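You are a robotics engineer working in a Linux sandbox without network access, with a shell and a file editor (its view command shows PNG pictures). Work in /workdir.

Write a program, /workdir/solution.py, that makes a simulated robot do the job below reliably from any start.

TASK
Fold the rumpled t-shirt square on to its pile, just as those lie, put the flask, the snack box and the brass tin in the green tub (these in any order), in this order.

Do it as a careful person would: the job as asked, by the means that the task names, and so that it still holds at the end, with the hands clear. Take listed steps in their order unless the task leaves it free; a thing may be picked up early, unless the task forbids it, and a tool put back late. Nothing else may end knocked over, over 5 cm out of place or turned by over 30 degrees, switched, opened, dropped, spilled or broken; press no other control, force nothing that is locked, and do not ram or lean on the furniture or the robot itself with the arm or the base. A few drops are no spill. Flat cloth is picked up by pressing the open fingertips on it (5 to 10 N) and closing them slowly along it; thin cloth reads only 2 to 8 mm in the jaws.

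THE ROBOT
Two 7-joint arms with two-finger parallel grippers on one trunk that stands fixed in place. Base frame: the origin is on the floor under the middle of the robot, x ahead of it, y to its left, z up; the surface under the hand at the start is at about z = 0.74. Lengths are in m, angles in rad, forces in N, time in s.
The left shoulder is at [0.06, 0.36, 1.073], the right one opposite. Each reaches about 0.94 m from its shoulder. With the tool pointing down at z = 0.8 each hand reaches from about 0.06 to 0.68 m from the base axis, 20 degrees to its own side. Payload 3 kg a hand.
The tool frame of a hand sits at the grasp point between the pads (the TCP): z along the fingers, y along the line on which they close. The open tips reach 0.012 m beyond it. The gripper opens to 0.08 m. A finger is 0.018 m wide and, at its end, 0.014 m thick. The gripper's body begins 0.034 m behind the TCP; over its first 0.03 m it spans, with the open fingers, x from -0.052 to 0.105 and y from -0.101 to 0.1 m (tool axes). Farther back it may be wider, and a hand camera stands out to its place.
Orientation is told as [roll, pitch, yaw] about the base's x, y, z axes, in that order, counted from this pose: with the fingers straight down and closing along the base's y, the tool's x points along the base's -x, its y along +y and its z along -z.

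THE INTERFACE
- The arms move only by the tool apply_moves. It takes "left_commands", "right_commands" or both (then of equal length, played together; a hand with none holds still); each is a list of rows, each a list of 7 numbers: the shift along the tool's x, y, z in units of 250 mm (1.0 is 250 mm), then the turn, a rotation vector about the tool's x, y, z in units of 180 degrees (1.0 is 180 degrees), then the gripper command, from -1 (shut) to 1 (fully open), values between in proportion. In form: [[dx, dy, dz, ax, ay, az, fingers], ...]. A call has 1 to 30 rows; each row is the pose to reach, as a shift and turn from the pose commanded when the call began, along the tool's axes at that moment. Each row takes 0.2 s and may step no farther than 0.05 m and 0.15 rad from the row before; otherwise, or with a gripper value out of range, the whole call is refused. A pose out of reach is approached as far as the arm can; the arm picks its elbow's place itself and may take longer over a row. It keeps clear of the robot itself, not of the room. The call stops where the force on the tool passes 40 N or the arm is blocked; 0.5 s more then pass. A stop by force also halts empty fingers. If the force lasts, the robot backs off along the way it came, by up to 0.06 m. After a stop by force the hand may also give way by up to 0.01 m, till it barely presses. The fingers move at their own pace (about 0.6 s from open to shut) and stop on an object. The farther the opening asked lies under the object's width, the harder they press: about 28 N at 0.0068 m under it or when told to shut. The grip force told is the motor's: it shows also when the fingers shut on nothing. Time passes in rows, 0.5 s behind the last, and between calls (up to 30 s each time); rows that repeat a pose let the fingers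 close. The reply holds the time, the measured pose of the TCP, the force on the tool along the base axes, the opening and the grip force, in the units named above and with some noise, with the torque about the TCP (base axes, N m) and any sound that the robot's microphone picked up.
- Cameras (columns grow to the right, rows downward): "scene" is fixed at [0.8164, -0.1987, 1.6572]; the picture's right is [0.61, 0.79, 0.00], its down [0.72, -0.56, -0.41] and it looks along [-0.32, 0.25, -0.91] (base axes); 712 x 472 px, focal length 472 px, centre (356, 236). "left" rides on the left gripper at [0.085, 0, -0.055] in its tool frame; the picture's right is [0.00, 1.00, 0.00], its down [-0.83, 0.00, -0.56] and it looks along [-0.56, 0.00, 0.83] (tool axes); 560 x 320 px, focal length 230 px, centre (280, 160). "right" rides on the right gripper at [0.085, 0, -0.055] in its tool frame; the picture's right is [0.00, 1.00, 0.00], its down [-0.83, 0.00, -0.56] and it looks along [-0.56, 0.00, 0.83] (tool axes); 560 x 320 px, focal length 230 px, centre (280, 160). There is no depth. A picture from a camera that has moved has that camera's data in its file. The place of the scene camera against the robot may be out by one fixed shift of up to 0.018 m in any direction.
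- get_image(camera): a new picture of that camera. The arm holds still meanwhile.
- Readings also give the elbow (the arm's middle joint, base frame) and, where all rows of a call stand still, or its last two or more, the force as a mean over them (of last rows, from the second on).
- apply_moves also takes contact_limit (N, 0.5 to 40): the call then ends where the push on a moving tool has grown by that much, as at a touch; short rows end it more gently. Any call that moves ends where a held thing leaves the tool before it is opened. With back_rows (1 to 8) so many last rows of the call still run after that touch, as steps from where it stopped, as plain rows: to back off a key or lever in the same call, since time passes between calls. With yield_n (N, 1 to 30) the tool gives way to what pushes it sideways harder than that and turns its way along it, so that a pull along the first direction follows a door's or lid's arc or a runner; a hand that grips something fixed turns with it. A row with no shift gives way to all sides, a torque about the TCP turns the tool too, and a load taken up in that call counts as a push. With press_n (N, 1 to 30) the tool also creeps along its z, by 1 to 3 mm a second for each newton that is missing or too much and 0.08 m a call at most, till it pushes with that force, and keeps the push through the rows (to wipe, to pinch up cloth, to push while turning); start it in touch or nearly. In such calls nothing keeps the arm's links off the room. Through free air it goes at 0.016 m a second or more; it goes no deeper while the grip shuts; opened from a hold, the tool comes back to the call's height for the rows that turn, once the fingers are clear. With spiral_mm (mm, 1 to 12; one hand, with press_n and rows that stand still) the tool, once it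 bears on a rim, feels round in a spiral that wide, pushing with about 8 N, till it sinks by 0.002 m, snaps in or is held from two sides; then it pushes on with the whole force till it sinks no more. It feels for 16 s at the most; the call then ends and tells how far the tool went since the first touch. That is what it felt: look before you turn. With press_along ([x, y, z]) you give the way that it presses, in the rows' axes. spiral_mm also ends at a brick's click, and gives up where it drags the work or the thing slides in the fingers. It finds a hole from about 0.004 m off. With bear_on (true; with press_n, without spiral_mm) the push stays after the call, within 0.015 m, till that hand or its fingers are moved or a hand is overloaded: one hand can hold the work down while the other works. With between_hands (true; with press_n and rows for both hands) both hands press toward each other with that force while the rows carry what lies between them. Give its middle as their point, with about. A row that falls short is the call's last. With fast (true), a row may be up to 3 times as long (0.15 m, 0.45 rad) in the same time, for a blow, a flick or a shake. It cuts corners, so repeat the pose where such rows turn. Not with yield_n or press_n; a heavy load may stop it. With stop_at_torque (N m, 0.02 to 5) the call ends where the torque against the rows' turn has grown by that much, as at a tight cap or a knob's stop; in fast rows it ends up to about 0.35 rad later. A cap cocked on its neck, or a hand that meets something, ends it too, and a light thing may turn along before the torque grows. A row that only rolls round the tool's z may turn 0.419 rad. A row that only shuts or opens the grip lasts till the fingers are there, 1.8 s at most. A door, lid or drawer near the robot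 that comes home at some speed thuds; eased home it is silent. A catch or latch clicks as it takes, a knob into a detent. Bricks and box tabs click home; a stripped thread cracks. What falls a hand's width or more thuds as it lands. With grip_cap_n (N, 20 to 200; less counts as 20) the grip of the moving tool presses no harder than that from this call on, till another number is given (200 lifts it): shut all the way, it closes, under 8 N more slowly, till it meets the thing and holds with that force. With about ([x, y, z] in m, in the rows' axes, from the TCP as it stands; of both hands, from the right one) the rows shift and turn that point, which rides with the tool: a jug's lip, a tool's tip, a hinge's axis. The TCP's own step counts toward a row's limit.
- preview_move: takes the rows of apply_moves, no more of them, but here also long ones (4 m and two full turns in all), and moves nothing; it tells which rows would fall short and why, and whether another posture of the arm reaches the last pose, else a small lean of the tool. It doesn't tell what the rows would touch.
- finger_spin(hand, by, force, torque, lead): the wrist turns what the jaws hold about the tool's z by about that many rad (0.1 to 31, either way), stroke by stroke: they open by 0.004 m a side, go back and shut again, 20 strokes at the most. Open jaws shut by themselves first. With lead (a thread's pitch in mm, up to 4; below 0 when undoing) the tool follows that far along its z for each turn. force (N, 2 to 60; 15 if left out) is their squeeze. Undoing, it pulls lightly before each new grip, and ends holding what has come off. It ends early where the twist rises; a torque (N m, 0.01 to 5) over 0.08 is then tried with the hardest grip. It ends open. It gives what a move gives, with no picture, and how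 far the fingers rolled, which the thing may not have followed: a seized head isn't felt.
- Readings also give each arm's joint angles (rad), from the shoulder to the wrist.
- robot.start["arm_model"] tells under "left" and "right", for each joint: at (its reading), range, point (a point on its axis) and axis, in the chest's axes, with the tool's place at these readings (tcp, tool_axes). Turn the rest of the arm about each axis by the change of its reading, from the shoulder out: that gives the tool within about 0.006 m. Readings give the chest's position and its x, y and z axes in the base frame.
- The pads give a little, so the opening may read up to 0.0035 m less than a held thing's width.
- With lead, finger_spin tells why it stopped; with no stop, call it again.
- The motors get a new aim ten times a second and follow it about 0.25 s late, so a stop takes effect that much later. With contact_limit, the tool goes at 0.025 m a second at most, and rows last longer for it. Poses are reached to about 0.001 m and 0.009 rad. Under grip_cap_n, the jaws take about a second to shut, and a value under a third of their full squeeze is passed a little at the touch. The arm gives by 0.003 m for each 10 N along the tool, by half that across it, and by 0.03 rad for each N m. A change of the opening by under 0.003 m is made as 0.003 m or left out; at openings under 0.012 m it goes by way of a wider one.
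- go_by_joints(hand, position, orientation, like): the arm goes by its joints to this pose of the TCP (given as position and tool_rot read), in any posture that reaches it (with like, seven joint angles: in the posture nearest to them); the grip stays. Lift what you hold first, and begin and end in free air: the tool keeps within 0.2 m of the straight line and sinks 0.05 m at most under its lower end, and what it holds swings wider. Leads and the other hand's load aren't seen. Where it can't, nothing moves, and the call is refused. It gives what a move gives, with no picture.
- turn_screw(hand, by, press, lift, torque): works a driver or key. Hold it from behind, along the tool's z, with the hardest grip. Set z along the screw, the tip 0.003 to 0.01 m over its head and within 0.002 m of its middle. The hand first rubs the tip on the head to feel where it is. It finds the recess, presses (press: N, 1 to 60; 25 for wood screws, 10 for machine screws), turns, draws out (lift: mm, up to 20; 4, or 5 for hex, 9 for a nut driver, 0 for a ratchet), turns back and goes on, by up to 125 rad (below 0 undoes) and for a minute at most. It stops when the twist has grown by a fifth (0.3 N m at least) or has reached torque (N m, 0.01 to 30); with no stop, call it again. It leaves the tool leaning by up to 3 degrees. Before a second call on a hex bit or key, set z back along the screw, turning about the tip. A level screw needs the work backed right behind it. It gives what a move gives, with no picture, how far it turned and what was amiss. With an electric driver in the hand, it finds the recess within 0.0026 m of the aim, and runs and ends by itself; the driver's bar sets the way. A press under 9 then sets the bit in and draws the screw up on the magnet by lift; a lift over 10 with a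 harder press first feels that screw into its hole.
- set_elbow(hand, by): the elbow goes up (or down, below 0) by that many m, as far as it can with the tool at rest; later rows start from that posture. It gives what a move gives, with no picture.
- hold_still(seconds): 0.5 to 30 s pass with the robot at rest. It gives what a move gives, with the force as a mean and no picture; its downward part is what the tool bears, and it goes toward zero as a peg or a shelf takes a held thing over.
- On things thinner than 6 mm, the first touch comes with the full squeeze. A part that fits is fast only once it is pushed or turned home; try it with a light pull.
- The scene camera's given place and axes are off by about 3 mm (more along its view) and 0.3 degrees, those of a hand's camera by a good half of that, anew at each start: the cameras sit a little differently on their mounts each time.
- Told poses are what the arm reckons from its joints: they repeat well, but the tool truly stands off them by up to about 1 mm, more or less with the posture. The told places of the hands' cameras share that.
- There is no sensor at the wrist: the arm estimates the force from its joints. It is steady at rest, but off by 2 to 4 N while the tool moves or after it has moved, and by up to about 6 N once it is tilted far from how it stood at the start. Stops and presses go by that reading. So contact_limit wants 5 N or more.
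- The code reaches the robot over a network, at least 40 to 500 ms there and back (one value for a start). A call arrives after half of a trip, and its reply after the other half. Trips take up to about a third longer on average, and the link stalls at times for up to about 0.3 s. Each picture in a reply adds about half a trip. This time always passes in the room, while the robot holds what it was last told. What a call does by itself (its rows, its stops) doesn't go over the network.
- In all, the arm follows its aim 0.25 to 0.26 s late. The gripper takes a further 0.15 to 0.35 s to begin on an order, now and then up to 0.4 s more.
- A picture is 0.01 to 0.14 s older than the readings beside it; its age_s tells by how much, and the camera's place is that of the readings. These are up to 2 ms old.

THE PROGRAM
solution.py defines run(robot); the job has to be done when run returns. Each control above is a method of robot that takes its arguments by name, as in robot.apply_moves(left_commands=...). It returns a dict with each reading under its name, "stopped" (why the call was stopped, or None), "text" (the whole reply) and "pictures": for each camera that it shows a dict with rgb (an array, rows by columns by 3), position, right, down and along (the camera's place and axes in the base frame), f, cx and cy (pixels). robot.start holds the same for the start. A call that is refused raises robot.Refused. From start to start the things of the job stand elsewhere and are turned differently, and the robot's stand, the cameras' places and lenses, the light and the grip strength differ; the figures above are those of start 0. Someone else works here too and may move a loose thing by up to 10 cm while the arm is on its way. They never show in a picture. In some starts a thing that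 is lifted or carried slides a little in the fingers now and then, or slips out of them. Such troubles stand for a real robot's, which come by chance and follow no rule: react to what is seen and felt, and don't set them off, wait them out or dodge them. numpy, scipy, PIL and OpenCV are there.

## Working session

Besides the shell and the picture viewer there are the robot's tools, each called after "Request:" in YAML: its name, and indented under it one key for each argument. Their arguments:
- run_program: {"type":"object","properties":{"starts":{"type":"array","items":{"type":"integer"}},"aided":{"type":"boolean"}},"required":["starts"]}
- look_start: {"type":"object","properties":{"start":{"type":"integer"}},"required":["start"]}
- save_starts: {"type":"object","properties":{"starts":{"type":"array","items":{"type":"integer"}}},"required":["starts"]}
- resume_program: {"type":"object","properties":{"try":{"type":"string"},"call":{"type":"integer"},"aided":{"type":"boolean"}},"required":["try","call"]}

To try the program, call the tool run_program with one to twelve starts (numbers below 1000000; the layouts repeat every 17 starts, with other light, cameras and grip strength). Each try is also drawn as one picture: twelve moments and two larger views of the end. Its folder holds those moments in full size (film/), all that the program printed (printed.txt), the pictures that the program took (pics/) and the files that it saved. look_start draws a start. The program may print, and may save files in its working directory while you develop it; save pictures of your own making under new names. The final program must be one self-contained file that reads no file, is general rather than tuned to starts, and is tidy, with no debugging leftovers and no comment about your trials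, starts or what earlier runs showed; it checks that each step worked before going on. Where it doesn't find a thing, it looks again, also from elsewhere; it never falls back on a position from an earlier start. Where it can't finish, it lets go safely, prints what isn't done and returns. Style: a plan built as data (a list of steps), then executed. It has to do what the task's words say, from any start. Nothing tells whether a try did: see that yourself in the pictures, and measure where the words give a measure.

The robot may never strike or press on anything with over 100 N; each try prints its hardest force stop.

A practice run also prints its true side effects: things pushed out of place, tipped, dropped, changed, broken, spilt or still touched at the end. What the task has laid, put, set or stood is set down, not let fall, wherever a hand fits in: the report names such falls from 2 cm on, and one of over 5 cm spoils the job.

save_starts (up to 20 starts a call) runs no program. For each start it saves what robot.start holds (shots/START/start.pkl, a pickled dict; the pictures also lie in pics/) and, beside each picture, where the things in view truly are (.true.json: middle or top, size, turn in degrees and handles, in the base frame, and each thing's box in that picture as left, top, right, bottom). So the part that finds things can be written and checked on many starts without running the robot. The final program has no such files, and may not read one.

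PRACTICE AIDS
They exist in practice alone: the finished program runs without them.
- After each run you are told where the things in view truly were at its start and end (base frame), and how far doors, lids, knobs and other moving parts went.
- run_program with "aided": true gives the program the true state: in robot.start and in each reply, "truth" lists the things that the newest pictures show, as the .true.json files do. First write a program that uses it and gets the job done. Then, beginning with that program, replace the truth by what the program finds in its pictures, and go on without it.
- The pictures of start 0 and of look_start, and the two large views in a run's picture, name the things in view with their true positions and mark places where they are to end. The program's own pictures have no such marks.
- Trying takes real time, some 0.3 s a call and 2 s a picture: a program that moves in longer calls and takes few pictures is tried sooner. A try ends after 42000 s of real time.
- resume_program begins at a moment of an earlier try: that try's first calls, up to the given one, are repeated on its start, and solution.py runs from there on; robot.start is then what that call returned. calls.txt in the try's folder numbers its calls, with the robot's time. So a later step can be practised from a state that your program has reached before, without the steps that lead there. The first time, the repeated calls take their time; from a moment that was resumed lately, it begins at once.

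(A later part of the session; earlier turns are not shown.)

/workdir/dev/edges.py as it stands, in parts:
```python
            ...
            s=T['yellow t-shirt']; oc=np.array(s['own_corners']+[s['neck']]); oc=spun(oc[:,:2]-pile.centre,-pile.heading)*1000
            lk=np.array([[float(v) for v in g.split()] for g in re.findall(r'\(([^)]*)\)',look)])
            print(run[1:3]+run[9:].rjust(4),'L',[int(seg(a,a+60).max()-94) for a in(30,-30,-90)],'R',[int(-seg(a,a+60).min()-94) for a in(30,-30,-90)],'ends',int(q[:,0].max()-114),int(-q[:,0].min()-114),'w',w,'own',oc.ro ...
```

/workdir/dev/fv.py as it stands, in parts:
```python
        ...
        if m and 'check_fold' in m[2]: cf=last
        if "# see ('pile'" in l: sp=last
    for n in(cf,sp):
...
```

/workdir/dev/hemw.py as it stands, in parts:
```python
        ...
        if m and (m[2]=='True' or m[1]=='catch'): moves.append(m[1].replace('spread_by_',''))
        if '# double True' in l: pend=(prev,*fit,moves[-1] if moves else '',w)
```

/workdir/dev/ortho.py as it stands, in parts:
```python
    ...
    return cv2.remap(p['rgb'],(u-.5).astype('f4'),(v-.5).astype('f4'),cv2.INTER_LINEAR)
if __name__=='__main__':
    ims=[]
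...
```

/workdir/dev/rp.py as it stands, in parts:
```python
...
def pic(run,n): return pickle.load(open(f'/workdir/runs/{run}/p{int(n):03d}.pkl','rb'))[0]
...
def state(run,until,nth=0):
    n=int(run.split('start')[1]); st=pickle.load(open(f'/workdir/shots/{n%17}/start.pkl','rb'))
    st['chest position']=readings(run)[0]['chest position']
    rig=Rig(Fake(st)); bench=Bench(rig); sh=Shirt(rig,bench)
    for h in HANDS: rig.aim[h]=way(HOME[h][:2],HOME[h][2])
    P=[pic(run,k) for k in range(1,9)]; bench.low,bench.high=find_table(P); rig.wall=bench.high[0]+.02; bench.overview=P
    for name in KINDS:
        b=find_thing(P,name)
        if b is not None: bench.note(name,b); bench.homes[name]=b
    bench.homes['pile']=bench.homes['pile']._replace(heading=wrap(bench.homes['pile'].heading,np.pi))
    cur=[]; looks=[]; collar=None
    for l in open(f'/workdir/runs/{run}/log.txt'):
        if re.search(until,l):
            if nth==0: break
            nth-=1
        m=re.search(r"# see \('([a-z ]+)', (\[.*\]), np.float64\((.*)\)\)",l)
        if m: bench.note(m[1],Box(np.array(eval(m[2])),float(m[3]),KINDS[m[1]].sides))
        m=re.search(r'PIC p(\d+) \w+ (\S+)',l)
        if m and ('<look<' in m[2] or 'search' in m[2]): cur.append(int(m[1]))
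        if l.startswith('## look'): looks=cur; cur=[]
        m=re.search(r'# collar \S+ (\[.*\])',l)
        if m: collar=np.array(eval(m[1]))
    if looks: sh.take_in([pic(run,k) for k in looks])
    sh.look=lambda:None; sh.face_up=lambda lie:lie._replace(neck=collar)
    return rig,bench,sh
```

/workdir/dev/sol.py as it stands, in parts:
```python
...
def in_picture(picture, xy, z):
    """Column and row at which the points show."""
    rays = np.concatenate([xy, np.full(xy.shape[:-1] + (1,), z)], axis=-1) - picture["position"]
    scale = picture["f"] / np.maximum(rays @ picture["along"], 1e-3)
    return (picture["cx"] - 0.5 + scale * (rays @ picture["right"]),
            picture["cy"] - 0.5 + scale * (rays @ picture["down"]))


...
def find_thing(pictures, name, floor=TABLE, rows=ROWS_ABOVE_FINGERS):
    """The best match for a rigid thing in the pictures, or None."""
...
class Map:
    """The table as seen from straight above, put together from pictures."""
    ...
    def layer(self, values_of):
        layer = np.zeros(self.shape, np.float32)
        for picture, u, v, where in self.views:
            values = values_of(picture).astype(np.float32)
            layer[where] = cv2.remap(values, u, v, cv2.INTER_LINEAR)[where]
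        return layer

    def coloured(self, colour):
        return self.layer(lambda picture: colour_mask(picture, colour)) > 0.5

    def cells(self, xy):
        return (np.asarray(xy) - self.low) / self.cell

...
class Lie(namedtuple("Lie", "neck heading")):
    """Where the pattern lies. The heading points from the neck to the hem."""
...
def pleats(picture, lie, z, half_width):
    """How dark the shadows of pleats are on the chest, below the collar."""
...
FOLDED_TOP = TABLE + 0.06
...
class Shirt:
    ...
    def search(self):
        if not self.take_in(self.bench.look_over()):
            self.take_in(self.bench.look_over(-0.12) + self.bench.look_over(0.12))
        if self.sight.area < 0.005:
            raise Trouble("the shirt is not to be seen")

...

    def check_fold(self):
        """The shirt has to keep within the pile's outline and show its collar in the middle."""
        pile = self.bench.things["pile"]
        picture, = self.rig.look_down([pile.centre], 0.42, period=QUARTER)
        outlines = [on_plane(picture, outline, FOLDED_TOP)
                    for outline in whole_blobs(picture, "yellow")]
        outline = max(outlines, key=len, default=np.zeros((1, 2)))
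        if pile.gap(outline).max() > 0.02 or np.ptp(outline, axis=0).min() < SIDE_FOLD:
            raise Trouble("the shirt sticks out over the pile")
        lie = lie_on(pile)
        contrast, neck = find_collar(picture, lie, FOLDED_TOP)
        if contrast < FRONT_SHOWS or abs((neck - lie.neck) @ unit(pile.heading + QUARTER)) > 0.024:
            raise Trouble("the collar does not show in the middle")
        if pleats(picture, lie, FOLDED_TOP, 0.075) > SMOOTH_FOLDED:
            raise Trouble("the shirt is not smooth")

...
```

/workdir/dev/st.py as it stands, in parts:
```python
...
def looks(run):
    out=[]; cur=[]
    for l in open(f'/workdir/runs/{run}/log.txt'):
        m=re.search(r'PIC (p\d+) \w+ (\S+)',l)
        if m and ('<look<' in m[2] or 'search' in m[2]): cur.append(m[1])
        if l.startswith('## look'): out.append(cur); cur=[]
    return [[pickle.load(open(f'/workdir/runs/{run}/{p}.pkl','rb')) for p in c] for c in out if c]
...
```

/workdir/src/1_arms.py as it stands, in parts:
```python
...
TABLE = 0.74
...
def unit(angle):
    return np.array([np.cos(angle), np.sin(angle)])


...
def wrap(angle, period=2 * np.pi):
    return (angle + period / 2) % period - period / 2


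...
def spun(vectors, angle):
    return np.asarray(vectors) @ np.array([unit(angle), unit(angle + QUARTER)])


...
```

View /workdir/view/a.png

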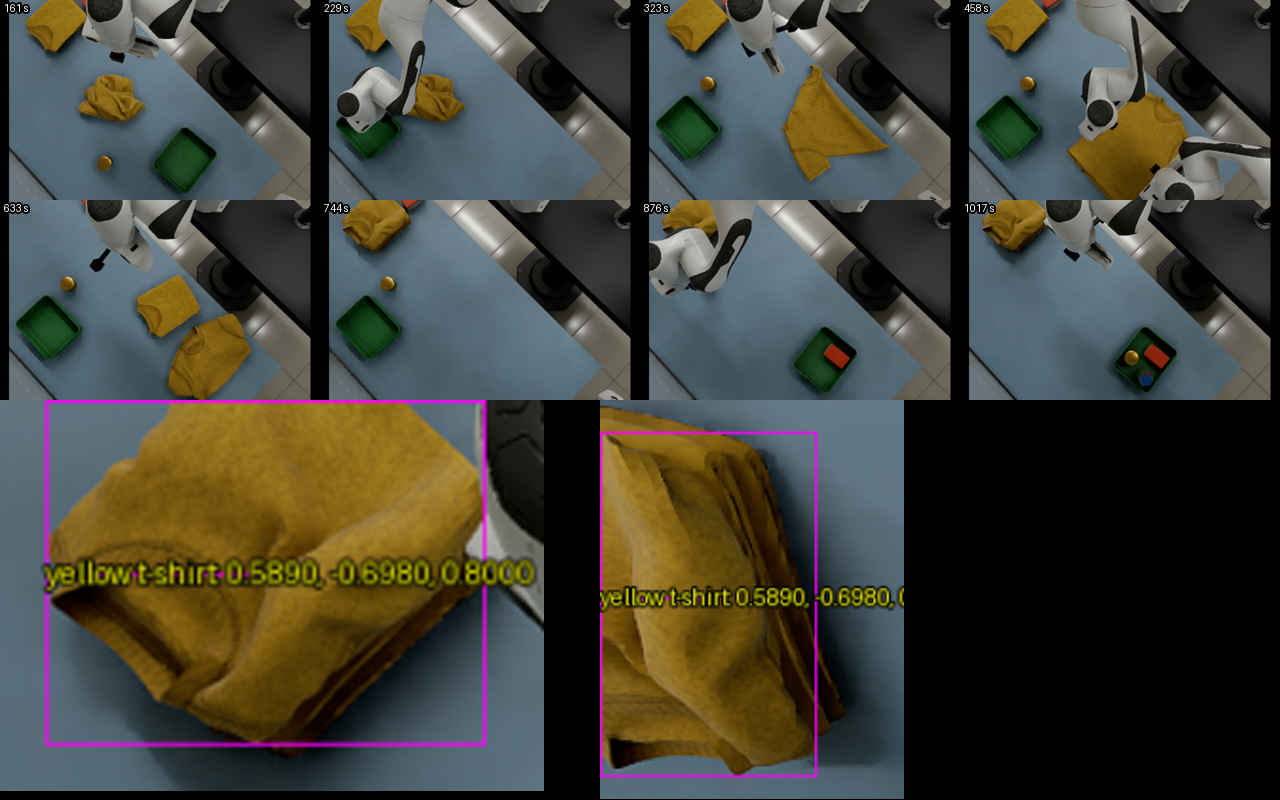

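View /workdir/view/b.png

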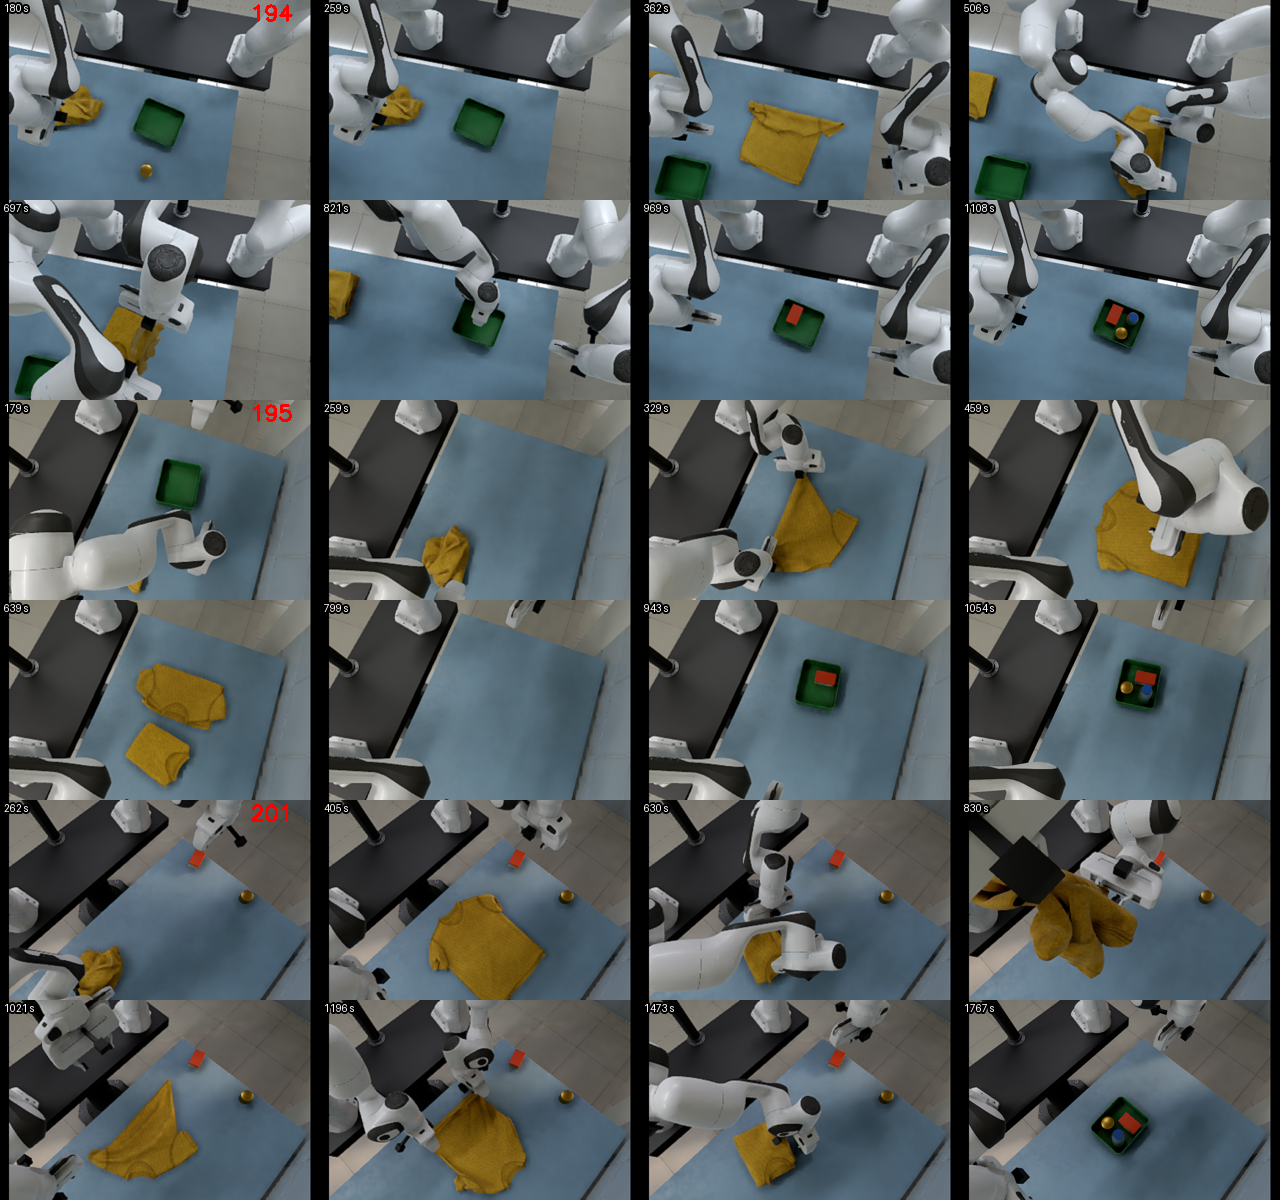

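```bash
cd /workdir/dev; cat > fv2.py <<'E'
"""fv2.py RUN... : raw crops at check_fold and at each later look at the pile"""
from rp import *
from st import montage
ims=[]
for run in sys.argv[1:]:
    L=open(f'/workdir/runs/{run}/log.txt').read().split('\n'); last=cf=None
    for l in L:
        m=re.search(r'PIC p(\d+) \w+ (\S+)',l)
        if m: last=int(m[1])
        if m and 'check_fold' in m[2]: cf=last
        if "# see ('pile'" in l: sp=last
    for n in(cf,sp):
        if n is None: continue
        P=pic(run,n); b=find_thing([P],'pile',TABLE+.018); h=wrap(b.heading,np.pi)
        g=(np.dstack(np.indices((250,210)))-[125,105])*-.0011; u,v=in_picture(P,b.centre+spun(g,h),TABLE+.06)
        im=cv2.remap(P['rgb'][...,::-1].copy(),u.astype('f4'),v.astype('f4'),cv2.INTER_CUBIC).astype(float)
        im=np.clip(im*205/np.percentile(im[60:190,50:160,2],90),0,255).astype(np.uint8)
        cv2.putText(im,run[1:3]+'s'+run[9:]+' %.2f'%pleats(P,Lie(b.centre+.1*unit(h),h+np.pi),FOLDED_TOP,.075),(2,11),0,.4,(255,255,255)); ims.append(im)
C=6; ims+=[np.zeros_like(ims[0])]*(-len(ims)%C)
cv2.imwrite('/workdir/view/a.png',np.vstack([np.hstack(ims[k:k+C]) for k in range(0,len(ims),C)]))
E
python3 fv2.py 026_start157 026_start159 026_start164 026_start163 027_start155 027_start171 026_start154 026_start156 026_start158 026_start161 026_start162 027_start170 027_start174 027_start181 027_start191
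```

```text
(no output)
```

View /workdir/view/a.png

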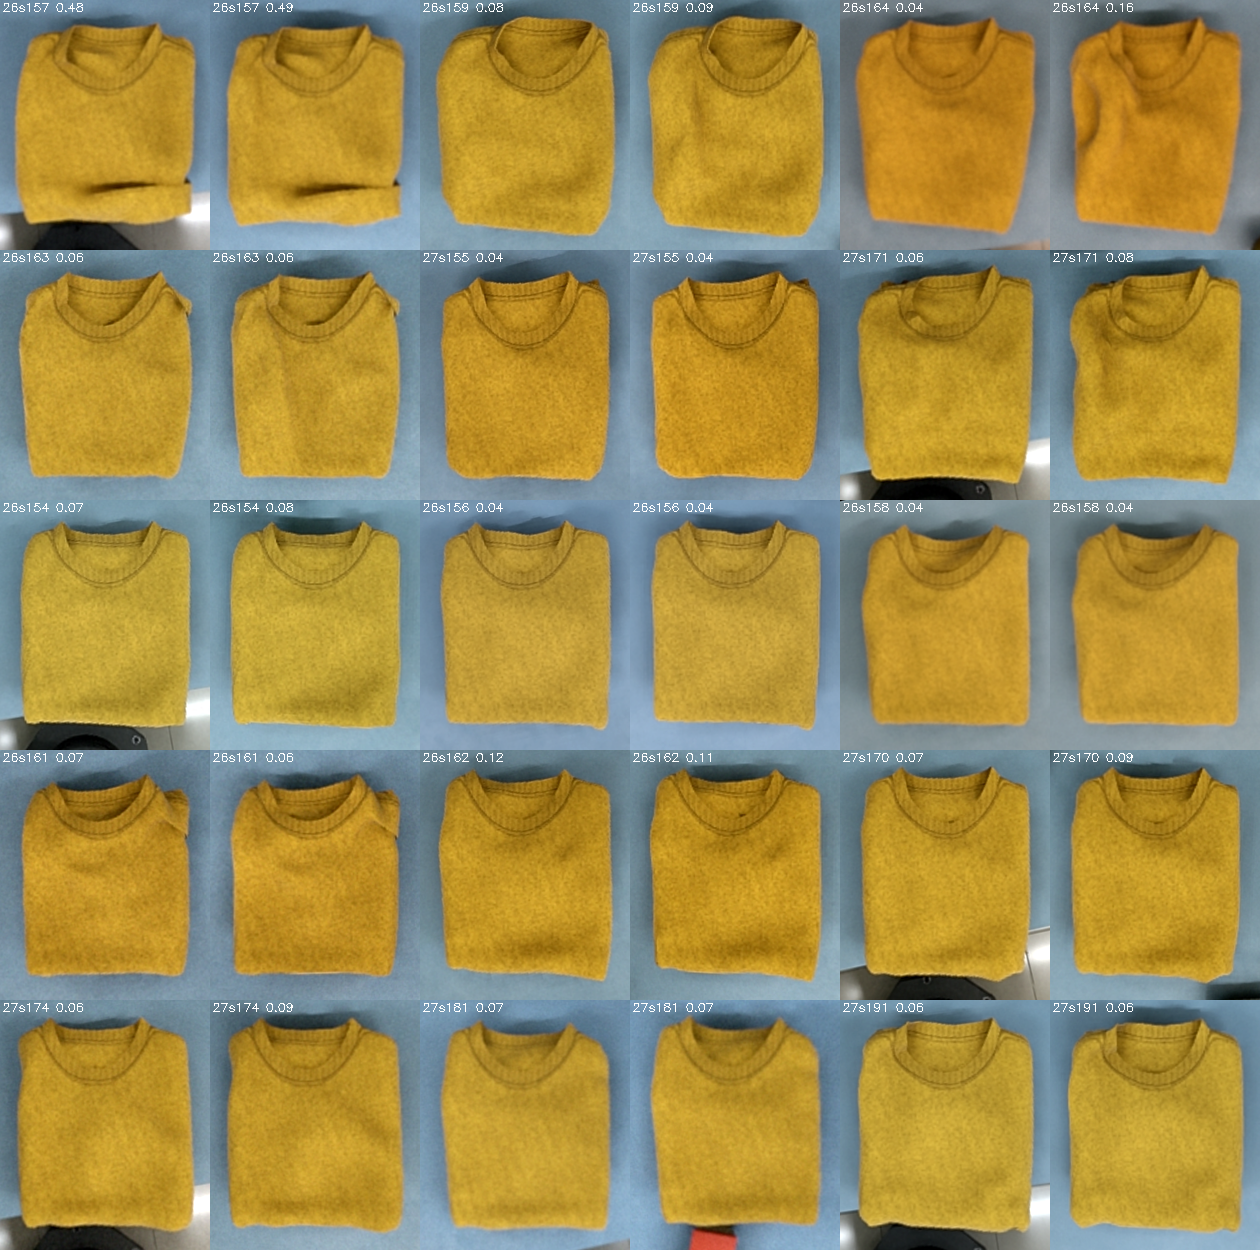

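```bash
cd /workdir; cat dev/k_push.py; cat dev/both.sh; for r in 026_start164 026_start159 026_start163 027_start171 027_start155 027_start170 027_start174 027_start181; do echo $r $(awk '/STEP put_pile_back/{f=1} /STEP put_tub/{f=0} f' runs/$r/log.txt | grep -B9 "slide_pile" | grep choice | grep -v -E "0.43|-0.43" | tr -d " '"); done
```

```text
from kin import *
import kin,io,contextlib,rp
for n in map(int,sys.argv[1:]):
    r=Kin(n); rig=Rig(r); bench=Bench(rig); sh=Shirt(rig,bench)
    with contextlib.redirect_stdout(io.StringIO()):
        bench.survey(); sh.find(); bench.clear_room(); bench.shirt=None; r.cloth=[]; bench.fetch_pile()
    print(n,{k:b.centre.round(2).tolist() for k,b in bench.things.items()})
    r.th['pile']=r.th['pile']._replace(heading=-.24); bench.note('pile',bench.things['pile']._replace(heading=-.24),TABLE+.001)
    _c=Rig.choose
    def ch(s,o,*a):
        c=_c(s,o,*a)
        if a and a[0]==('pile',):
            (h,l),=o.items(); print('  ',h,l[0].legs[1][0][:2].round(2),l[0].legs[3][-1][:2].round(2),['%.1f/%.2f:%.1f'%(q.legs[1][0][3],length(q.legs[1][0][4:6]),_c(s,{h:[q]},*a).cost) for q in l])
            if h=='right' and l[0].legs[1][0][1]<-.1:
                for q in l[:3]: rp.explain(s,_c(s,{h:[q]},*a),('pile',))
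        return c
    Rig.choose=ch; bench.put_pile_back(); Rig.choose=_c
#!/bin/bash
cd /workdir; cat src/[0-9]*.py > dev/sol.py; cd dev; export OMP_NUM_THREADS=1 OPENBLAS_NUM_THREADS=1
(timeout 570 python3 -u $1 0 1 2 3 4 5 6 7 8 > /tmp/a.txt 2>&1 & timeout 570 python3 -u $1 9 10 11 12 13 14 15 16 > /tmp/b.txt 2>&1; wait); cat /tmp/a.txt /tmp/b.txt | cut -c1-${2:-330}
026_start164 choice0.2{left:[-1.78,-0.05,-0.24]} choice2.1{right:[-1.41,0.0,-0.02]} choice0.0{right:[-1.41,0.04,-0.25]}
026_start159 choice0.2{left:[-1.81,-0.06,-0.24]} choice4.0{right:[1.62,0.01,-0.25]} choice0.0{right:[-1.54,0.01,-0.25]}
026_start163 choice0.2{left:[-1.81,-0.06,-0.24]} choice3.5{right:[-1.51,0.0,-0.02]}
027_start171 choice2.0{right:[1.4,-0.04,-0.25]} choice0.2{right:[-1.18,0.1,-0.23]}
027_start155 choice2.0{right:[1.34,-0.06,-0.24]} choice2.0{right:[1.53,-0.01,-0.25]}
027_start170 choice2.0{right:[1.34,-0.06,-0.24]} choice0.2{right:[-1.13,0.11,-0.23]}
027_start174 choice2.0{right:[1.43,-0.03,-0.25]} choice0.1{right:[-1.06,0.12,-0.22]}
027_start181 choice2.0{right:[1.36,-0.05,-0.24]} choice0.2{right:[-1.41,0.04,-0.25]}
```

```bash
cd /workdir/dev; cat > dbl.py <<'E'
"""doubled views in the frame of the fitted lie, with the true hem corners"""
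from rp import *
def cases(runs):
  for run in runs:
    L=open(f'/workdir/runs/{run}/log.txt').read().split('\n'); cur=[]; flag=False; k=0
    for i,l in enumerate(L):
        if '# double True' in l: flag=True; cur=[]
        m=re.search(r'PIC p(\d+) \w+ (\S+)',l)
        if m and ('<look<' in m[2] or 'search' in m[2]): cur.append(int(m[1]))
        if l.startswith('## look'):
            if flag:
                lk=np.array([[float(v) for v in g.split()] for g in re.findall(r'\(([^)]*)\)',l)])
                m=re.search(r"DBL', (\[.*?\]), np.float64\((.*?)\)",L[i+1]); k+=1
                if m: yield run[1:3]+'s'+run[9:]+'abcd'[k-1],[pic(run,n) for n in cur[-2:]] if len(cur)>1 else [pic(run,cur[0])],Lie(np.array(eval(m[1])),float(m[2])),lk
            flag=False; cur=[]
if __name__=='__main__':
    ims=[]
    for name,P,lie,lk in cases(sys.argv[1:]):
        m=Map(P,lie.neck+[-.25,-.06],lie.neck+[.25,.24],.002); im=np.stack([m.layer(lambda p:p['rgb'][...,k]) for k in(2,1,0)],-1)
        im=np.clip(im*205/np.percentile(im[m.coloured('yellow')][:,2],90),0,255).astype(np.uint8)[:250,:150].copy()
        for q in lk[:2]: cv2.circle(im,tuple(int(v) for v in m.cells(q[:2])[::-1]),2,(0,0,255),-1)
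        im=np.ascontiguousarray(im.transpose(1,0,2)[::-1]); cv2.putText(im,name,(2,11),0,.4,(255,255,255)); ims.append(im)
    C=6; ims+=[np.zeros_like(ims[0])]*(-len(ims)%C)
    cv2.imwrite('/workdir/view/a.png',np.vstack([np.hstack(ims[k:k+C]) for k in range(0,len(ims),C)]))
E
python3 dbl.py $(cd ../runs; ls -d 024_* 026_* 027_*)
```

```text
(no output)
```

View /workdir/view/a.png

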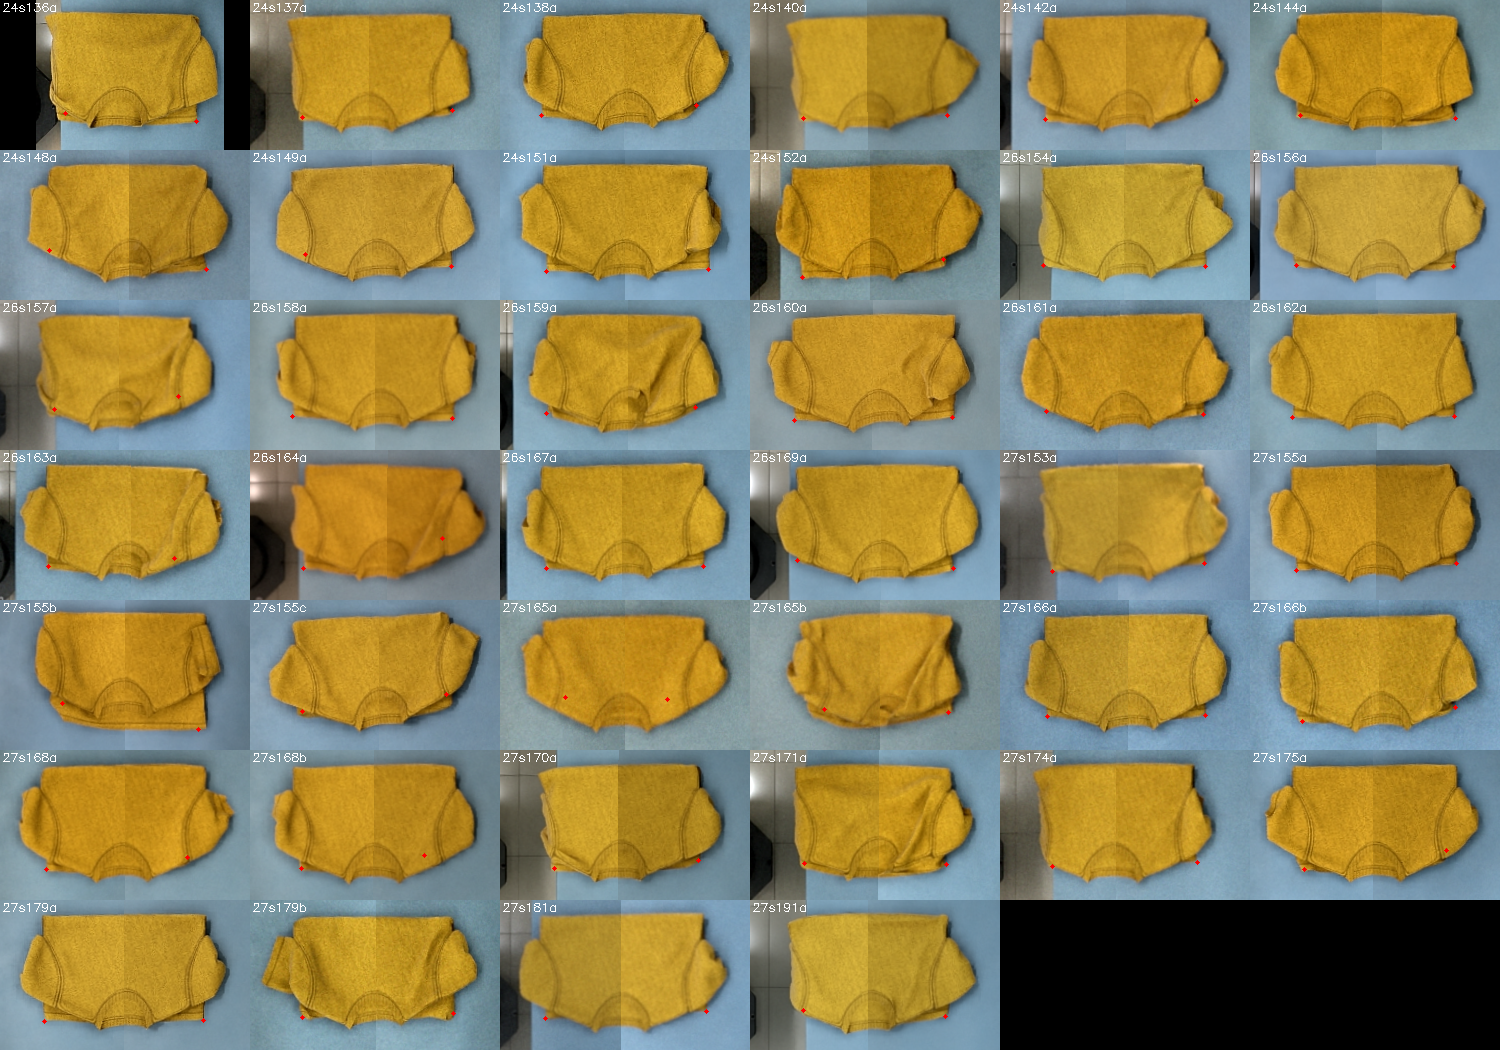

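```bash
cd /workdir/dev; cat > pw.py <<'E'
from rp import *
for run in sys.argv[1:]:
    L=open(f'/workdir/runs/{run}/log.txt').read().split('\n'); rec={'l':[],'r':[]}; pend=None; last={}
    for i,l in enumerate(L):
        if 'enter<begin' in l and not pend: rec={'l':[],'r':[]}; last={}
        if re.search(r' (pinch<|lift<handle)',l):
            for h,z,fz,w,g in re.findall(r'\|([lr]) \S+ \S+ (\S+) F\S+ \S+ (\S+) w(\S+) g(\d+)',l):
                if float(w)<12: rec[h].append(('%s/%sN>'%last.get(h,('',''))if 'pinch' in l else 'L')+w+'g'+g)
                else: last[h]=(z[2:],fz)
        if '# double True' in l: pend=rec
        if l.startswith('## look') and pend:
            lk=np.array([[float(v) for v in g.split()] for g in re.findall(r'\(([^)]*)\)',l)]); d=((lk[:2,:2]-lk[4,:2])*1000).round().astype(int)
            print(run[1:3]+run[9:].rjust(4),'R',' '.join(pend['r']).ljust(42),str(d[0]).ljust(10),'L',' '.join(pend['l']).ljust(42),d[1]); pend=None
E
python3 pw.py $(cd ../runs; ls -d 023_* 024_* 026_* 027_*) | sed -E 's/ +/ /g'
```

```text
23 124 R 754/7.3N>3.8g7 L3.5g7 [166 33] L 755/6.0N>4.2g11 L4.0g10 [-152 12]
24 136 R 754/4.9N>2.4g4 L2.0g2 [160 7] L 755/6.3N>4.8g6 L4.8g6 [-102 22]
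24 137 R 755/8.0N>3.4g7 L3.1g7 [173 30] L 754/8.3N>3.9g26 L4.2g25 [-126 17]
24 138 R 755/5.4N>2.9g9 L2.6g8 [144 32] L 755/5.0N>4.1g12 L3.8g12 [-166 13]
24 140 R 755/5.6N>3.1g7 L2.7g5 [164 24] L 755/4.9N>3.7g38 L3.7g38 [-123 17]
24 142 R 754/5.9N>2.7g5 L2.5g4 [143 48] L 755/5.2N>4.2g24 L4.2g24 [-159 9]
24 144 R 755/7.1N>2.3g10 L2.2g9 [158 17] L 755/4.2N>4.0g11 L3.8g10 [-150 24]
24 148 R 755/5.8N>2.6g4 L1.9g29 [163 14] L 754/5.8N>3.7g8 L3.0g6 [-149 50]
24 149 R 755/2.7N>3.7g5 L3.3g3 [150 20] L 755/6.9N>3.3g6 L2.6g4 [-141 44]
24 151 R 755/6.8N>3.4g41 L3.4g41 [172 11] L 755/6.5N>3.6g41 L3.4g41 [-151 6]
24 152 R 755/4.3N>3.0g10 L2.5g9 [149 29] L 755/5.1N>4.0g35 L3.7g35 [-132 -8]
26 154 R 755/6.3N>3.6g13 L3.2g11 [160 17] L 754/6.5N>3.2g6 L2.0g43 [-165 18]
26 156 R 754/6.1N>3.7g9 L3.0g7 [148 10] L 754/4.8N>4.0g26 L4.0g26 [-167 13]
26 157 R 755/6.1N>2.2g6 L2.2g6 [127 64] L 755/6.2N>2.6g9 L2.6g8 [-121 39]
26 158 R 755/6.8N>3.7g5 L3.1g4 [149 9] L 755/5.4N>4.1g24 L3.7g24 [-170 13]
26 159 R 755/6.1N>2.6g4 L1.6g24 [149 46] L 755/8.2N>3.2g6 L2.9g5 [-148 34]
26 160 R 755/7.9N>3.4g31 L3.1g31 [150 10] L 755/5.5N>3.9g12 L3.9g11 [-167 5]
26 161 R 756/5.0N>3.4g40 L3.4g40 [161 19] L 755/4.5N>2.8g8 L2.4g6 [-153 26]
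26 162 R 755/5.2N>3.9g6 L3.1g4 [160 14] L 755/6.7N>3.6g25 L3.4g25 [-163 12]
26 163 R 755/5.0N>2.5g4 L1.5g26 [106 29] L 755/8.1N>4.2g26 L4.0g26 [-147 12]
26 164 R 755/5.9N>2.2g4 L1.9g4 [126 74] L 755/7.9N>4.3g8 L4.3g7 [-152 14]
26 167 R 754/6.2N>3.6g30 L3.6g30 [163 16] L 755/5.7N>4.0g11 L3.6g11 [-151 11]
26 169 R 754/5.2N>2.7g6 L2.6g5 [145 14] L 755/6.9N>2.6g6 L2.6g6 [-166 32]
27 153 R 755/6.6N>3.6g8 L2.7g7 [166 23] L 755/4.2N>3.9g27 L4.0g28 [-137 8]
27 155 R 754/6.9N>3.5g8 L2.7g7 [164 22] L 755/7.2N>3.8g26 L3.8g25 [-155 8]
27 155 R 754/6.1N>4.1g26 L3.8g25 [154 -36] L 756/5.3N>4.1g6 L3.8g6 [-118 14]
27 155 R 755/6.9N>2.7g4 L2.2g2 [128 60] L 755/4.0N>2.7g5 L2.4g5 [-159 26]
27 165 R 755/6.5N>2.3g8 L2.3g8 [90 51] L 755/5.7N>3.5g5 L2.0g36 [-115 54]
27 165 R 756/5.2N>3.5g34 L3.5g35 [151 23] L 755/6.9N>2.3g35 L2.0g35 [-97 29]
27 166 R 755/6.3N>3.5g10 L3.0g9 [153 21] L 755/6.1N>3.5g45 L3.5g45 [-163 19]
27 166 R 755/5.4N>3.7g18 L3.5g16 [148 34] L 755/6.0N>3.2g45 L3.2g45 [-158 7]
27 168 R 755/4.3N>3.3g43 L3.0g43 [130 35] L 755/7.3N>3.6g15 L3.3g13 [-150 10]
27 168 R 755/6.1N>2.7g4 L1.8g43 [104 39] L 755/6.0N>3.6g43 L3.3g42 [-143 14]
27 170 R 754/5.8N>2.8g5 L2.6g5 [164 33] L 755/6.0N>3.6g35 L3.6g35 [-125 18]
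27 171 R 755/6.1N>2.4g5 L2.2g4 [159 24] L 755/4.2N>3.8g6 L3.4g5 [-125 25]
27 174 R 754/5.4N>2.7g4 L2.7g3 [170 30] L 755/7.2N>4.3g7 L3.9g6 [-119 22]
27 175 R 755/4.3N>4.7g10 L4.3g9 [142 50] L 755/7.7N>1.9g34 755/13.9N>3.1g34 L3.1g34 [-141 11]
27 179 R 755/5.6N>3.4g5 L3.4g4 [161 12] L 755/5.2N>4.6g24 L4.2g24 [-157 11]
27 179 R 755/5.0N>3.4g7 L3.0g7 [155 13] L 756/7.9N>3.4g8 L3.0g7 [-146 6]
27 181 R 755/6.1N>3.6g8 L3.1g7 [176 30] L 755/5.7N>4.2g24 L4.2g25 [-146 15]
27 191 R 755/7.1N>2.7g9 L2.3g8 [158 28] L 753/5.9N>3.4g6 L3.0g4 [-126 40]
```

```bash
cd /workdir; ls; wc -l src/* solution.py; cat build.sh; ls dev
```

```text
__pycache__
build.sh
dev
pics
runs
shots
solution.py
src
start0
view
   459 src/1_arms.py
   167 src/2_sight.py
   235 src/3_shirt.py
   418 src/4_things.py
   470 src/5_cloth.py
    56 src/6_plan.py
  1805 solution.py
  3610 total
#!/bin/bash
# build.sh final | build.sh exp.py
cd /workdir; rm -rf /tmp/var; mkdir -p /tmp/var; chmod 777 /tmp/var
cat src/[0-9]*.py > dev/sol.py
if [ "$1" = final ]; then cp dev/sol.py solution.py; else cat dev/sol.py dev/hook.py "$1" > solution.py; fi
python3 -m py_compile solution.py
both.sh
cat.py
data.py
dbl.py
e_end.py
e_full.py
e_gap.py
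e_heap.py
e_push.py
e_redo.py
e_res.py
e_res_tail.py
e_s2.py
e_steer.py
e_survey.py
ed.py
edges.py
fake.py
fits.py
fitview.py
fv.py
fv2.py
hems.py
hemw.py
hook.py
k_all.py
k_cloth.py
k_cloth_v.py
k_end.py
k_park.py
k_push.py
k_things.py
k_v.py
k_z.py
kin.py
lay.py
lg.sh
looks.py
mk.sh
old
ortho.py
pv.py
pw.py
r_fold.py
r_land.py
replay.py
rp.py
seam.py
sheet.py
sol.py
st.py
sum.sh
t_fall.py
t_wr.py
t_wr2.py
top.py
tr.py
v_last.py
wrapl.py
xlib.py
```

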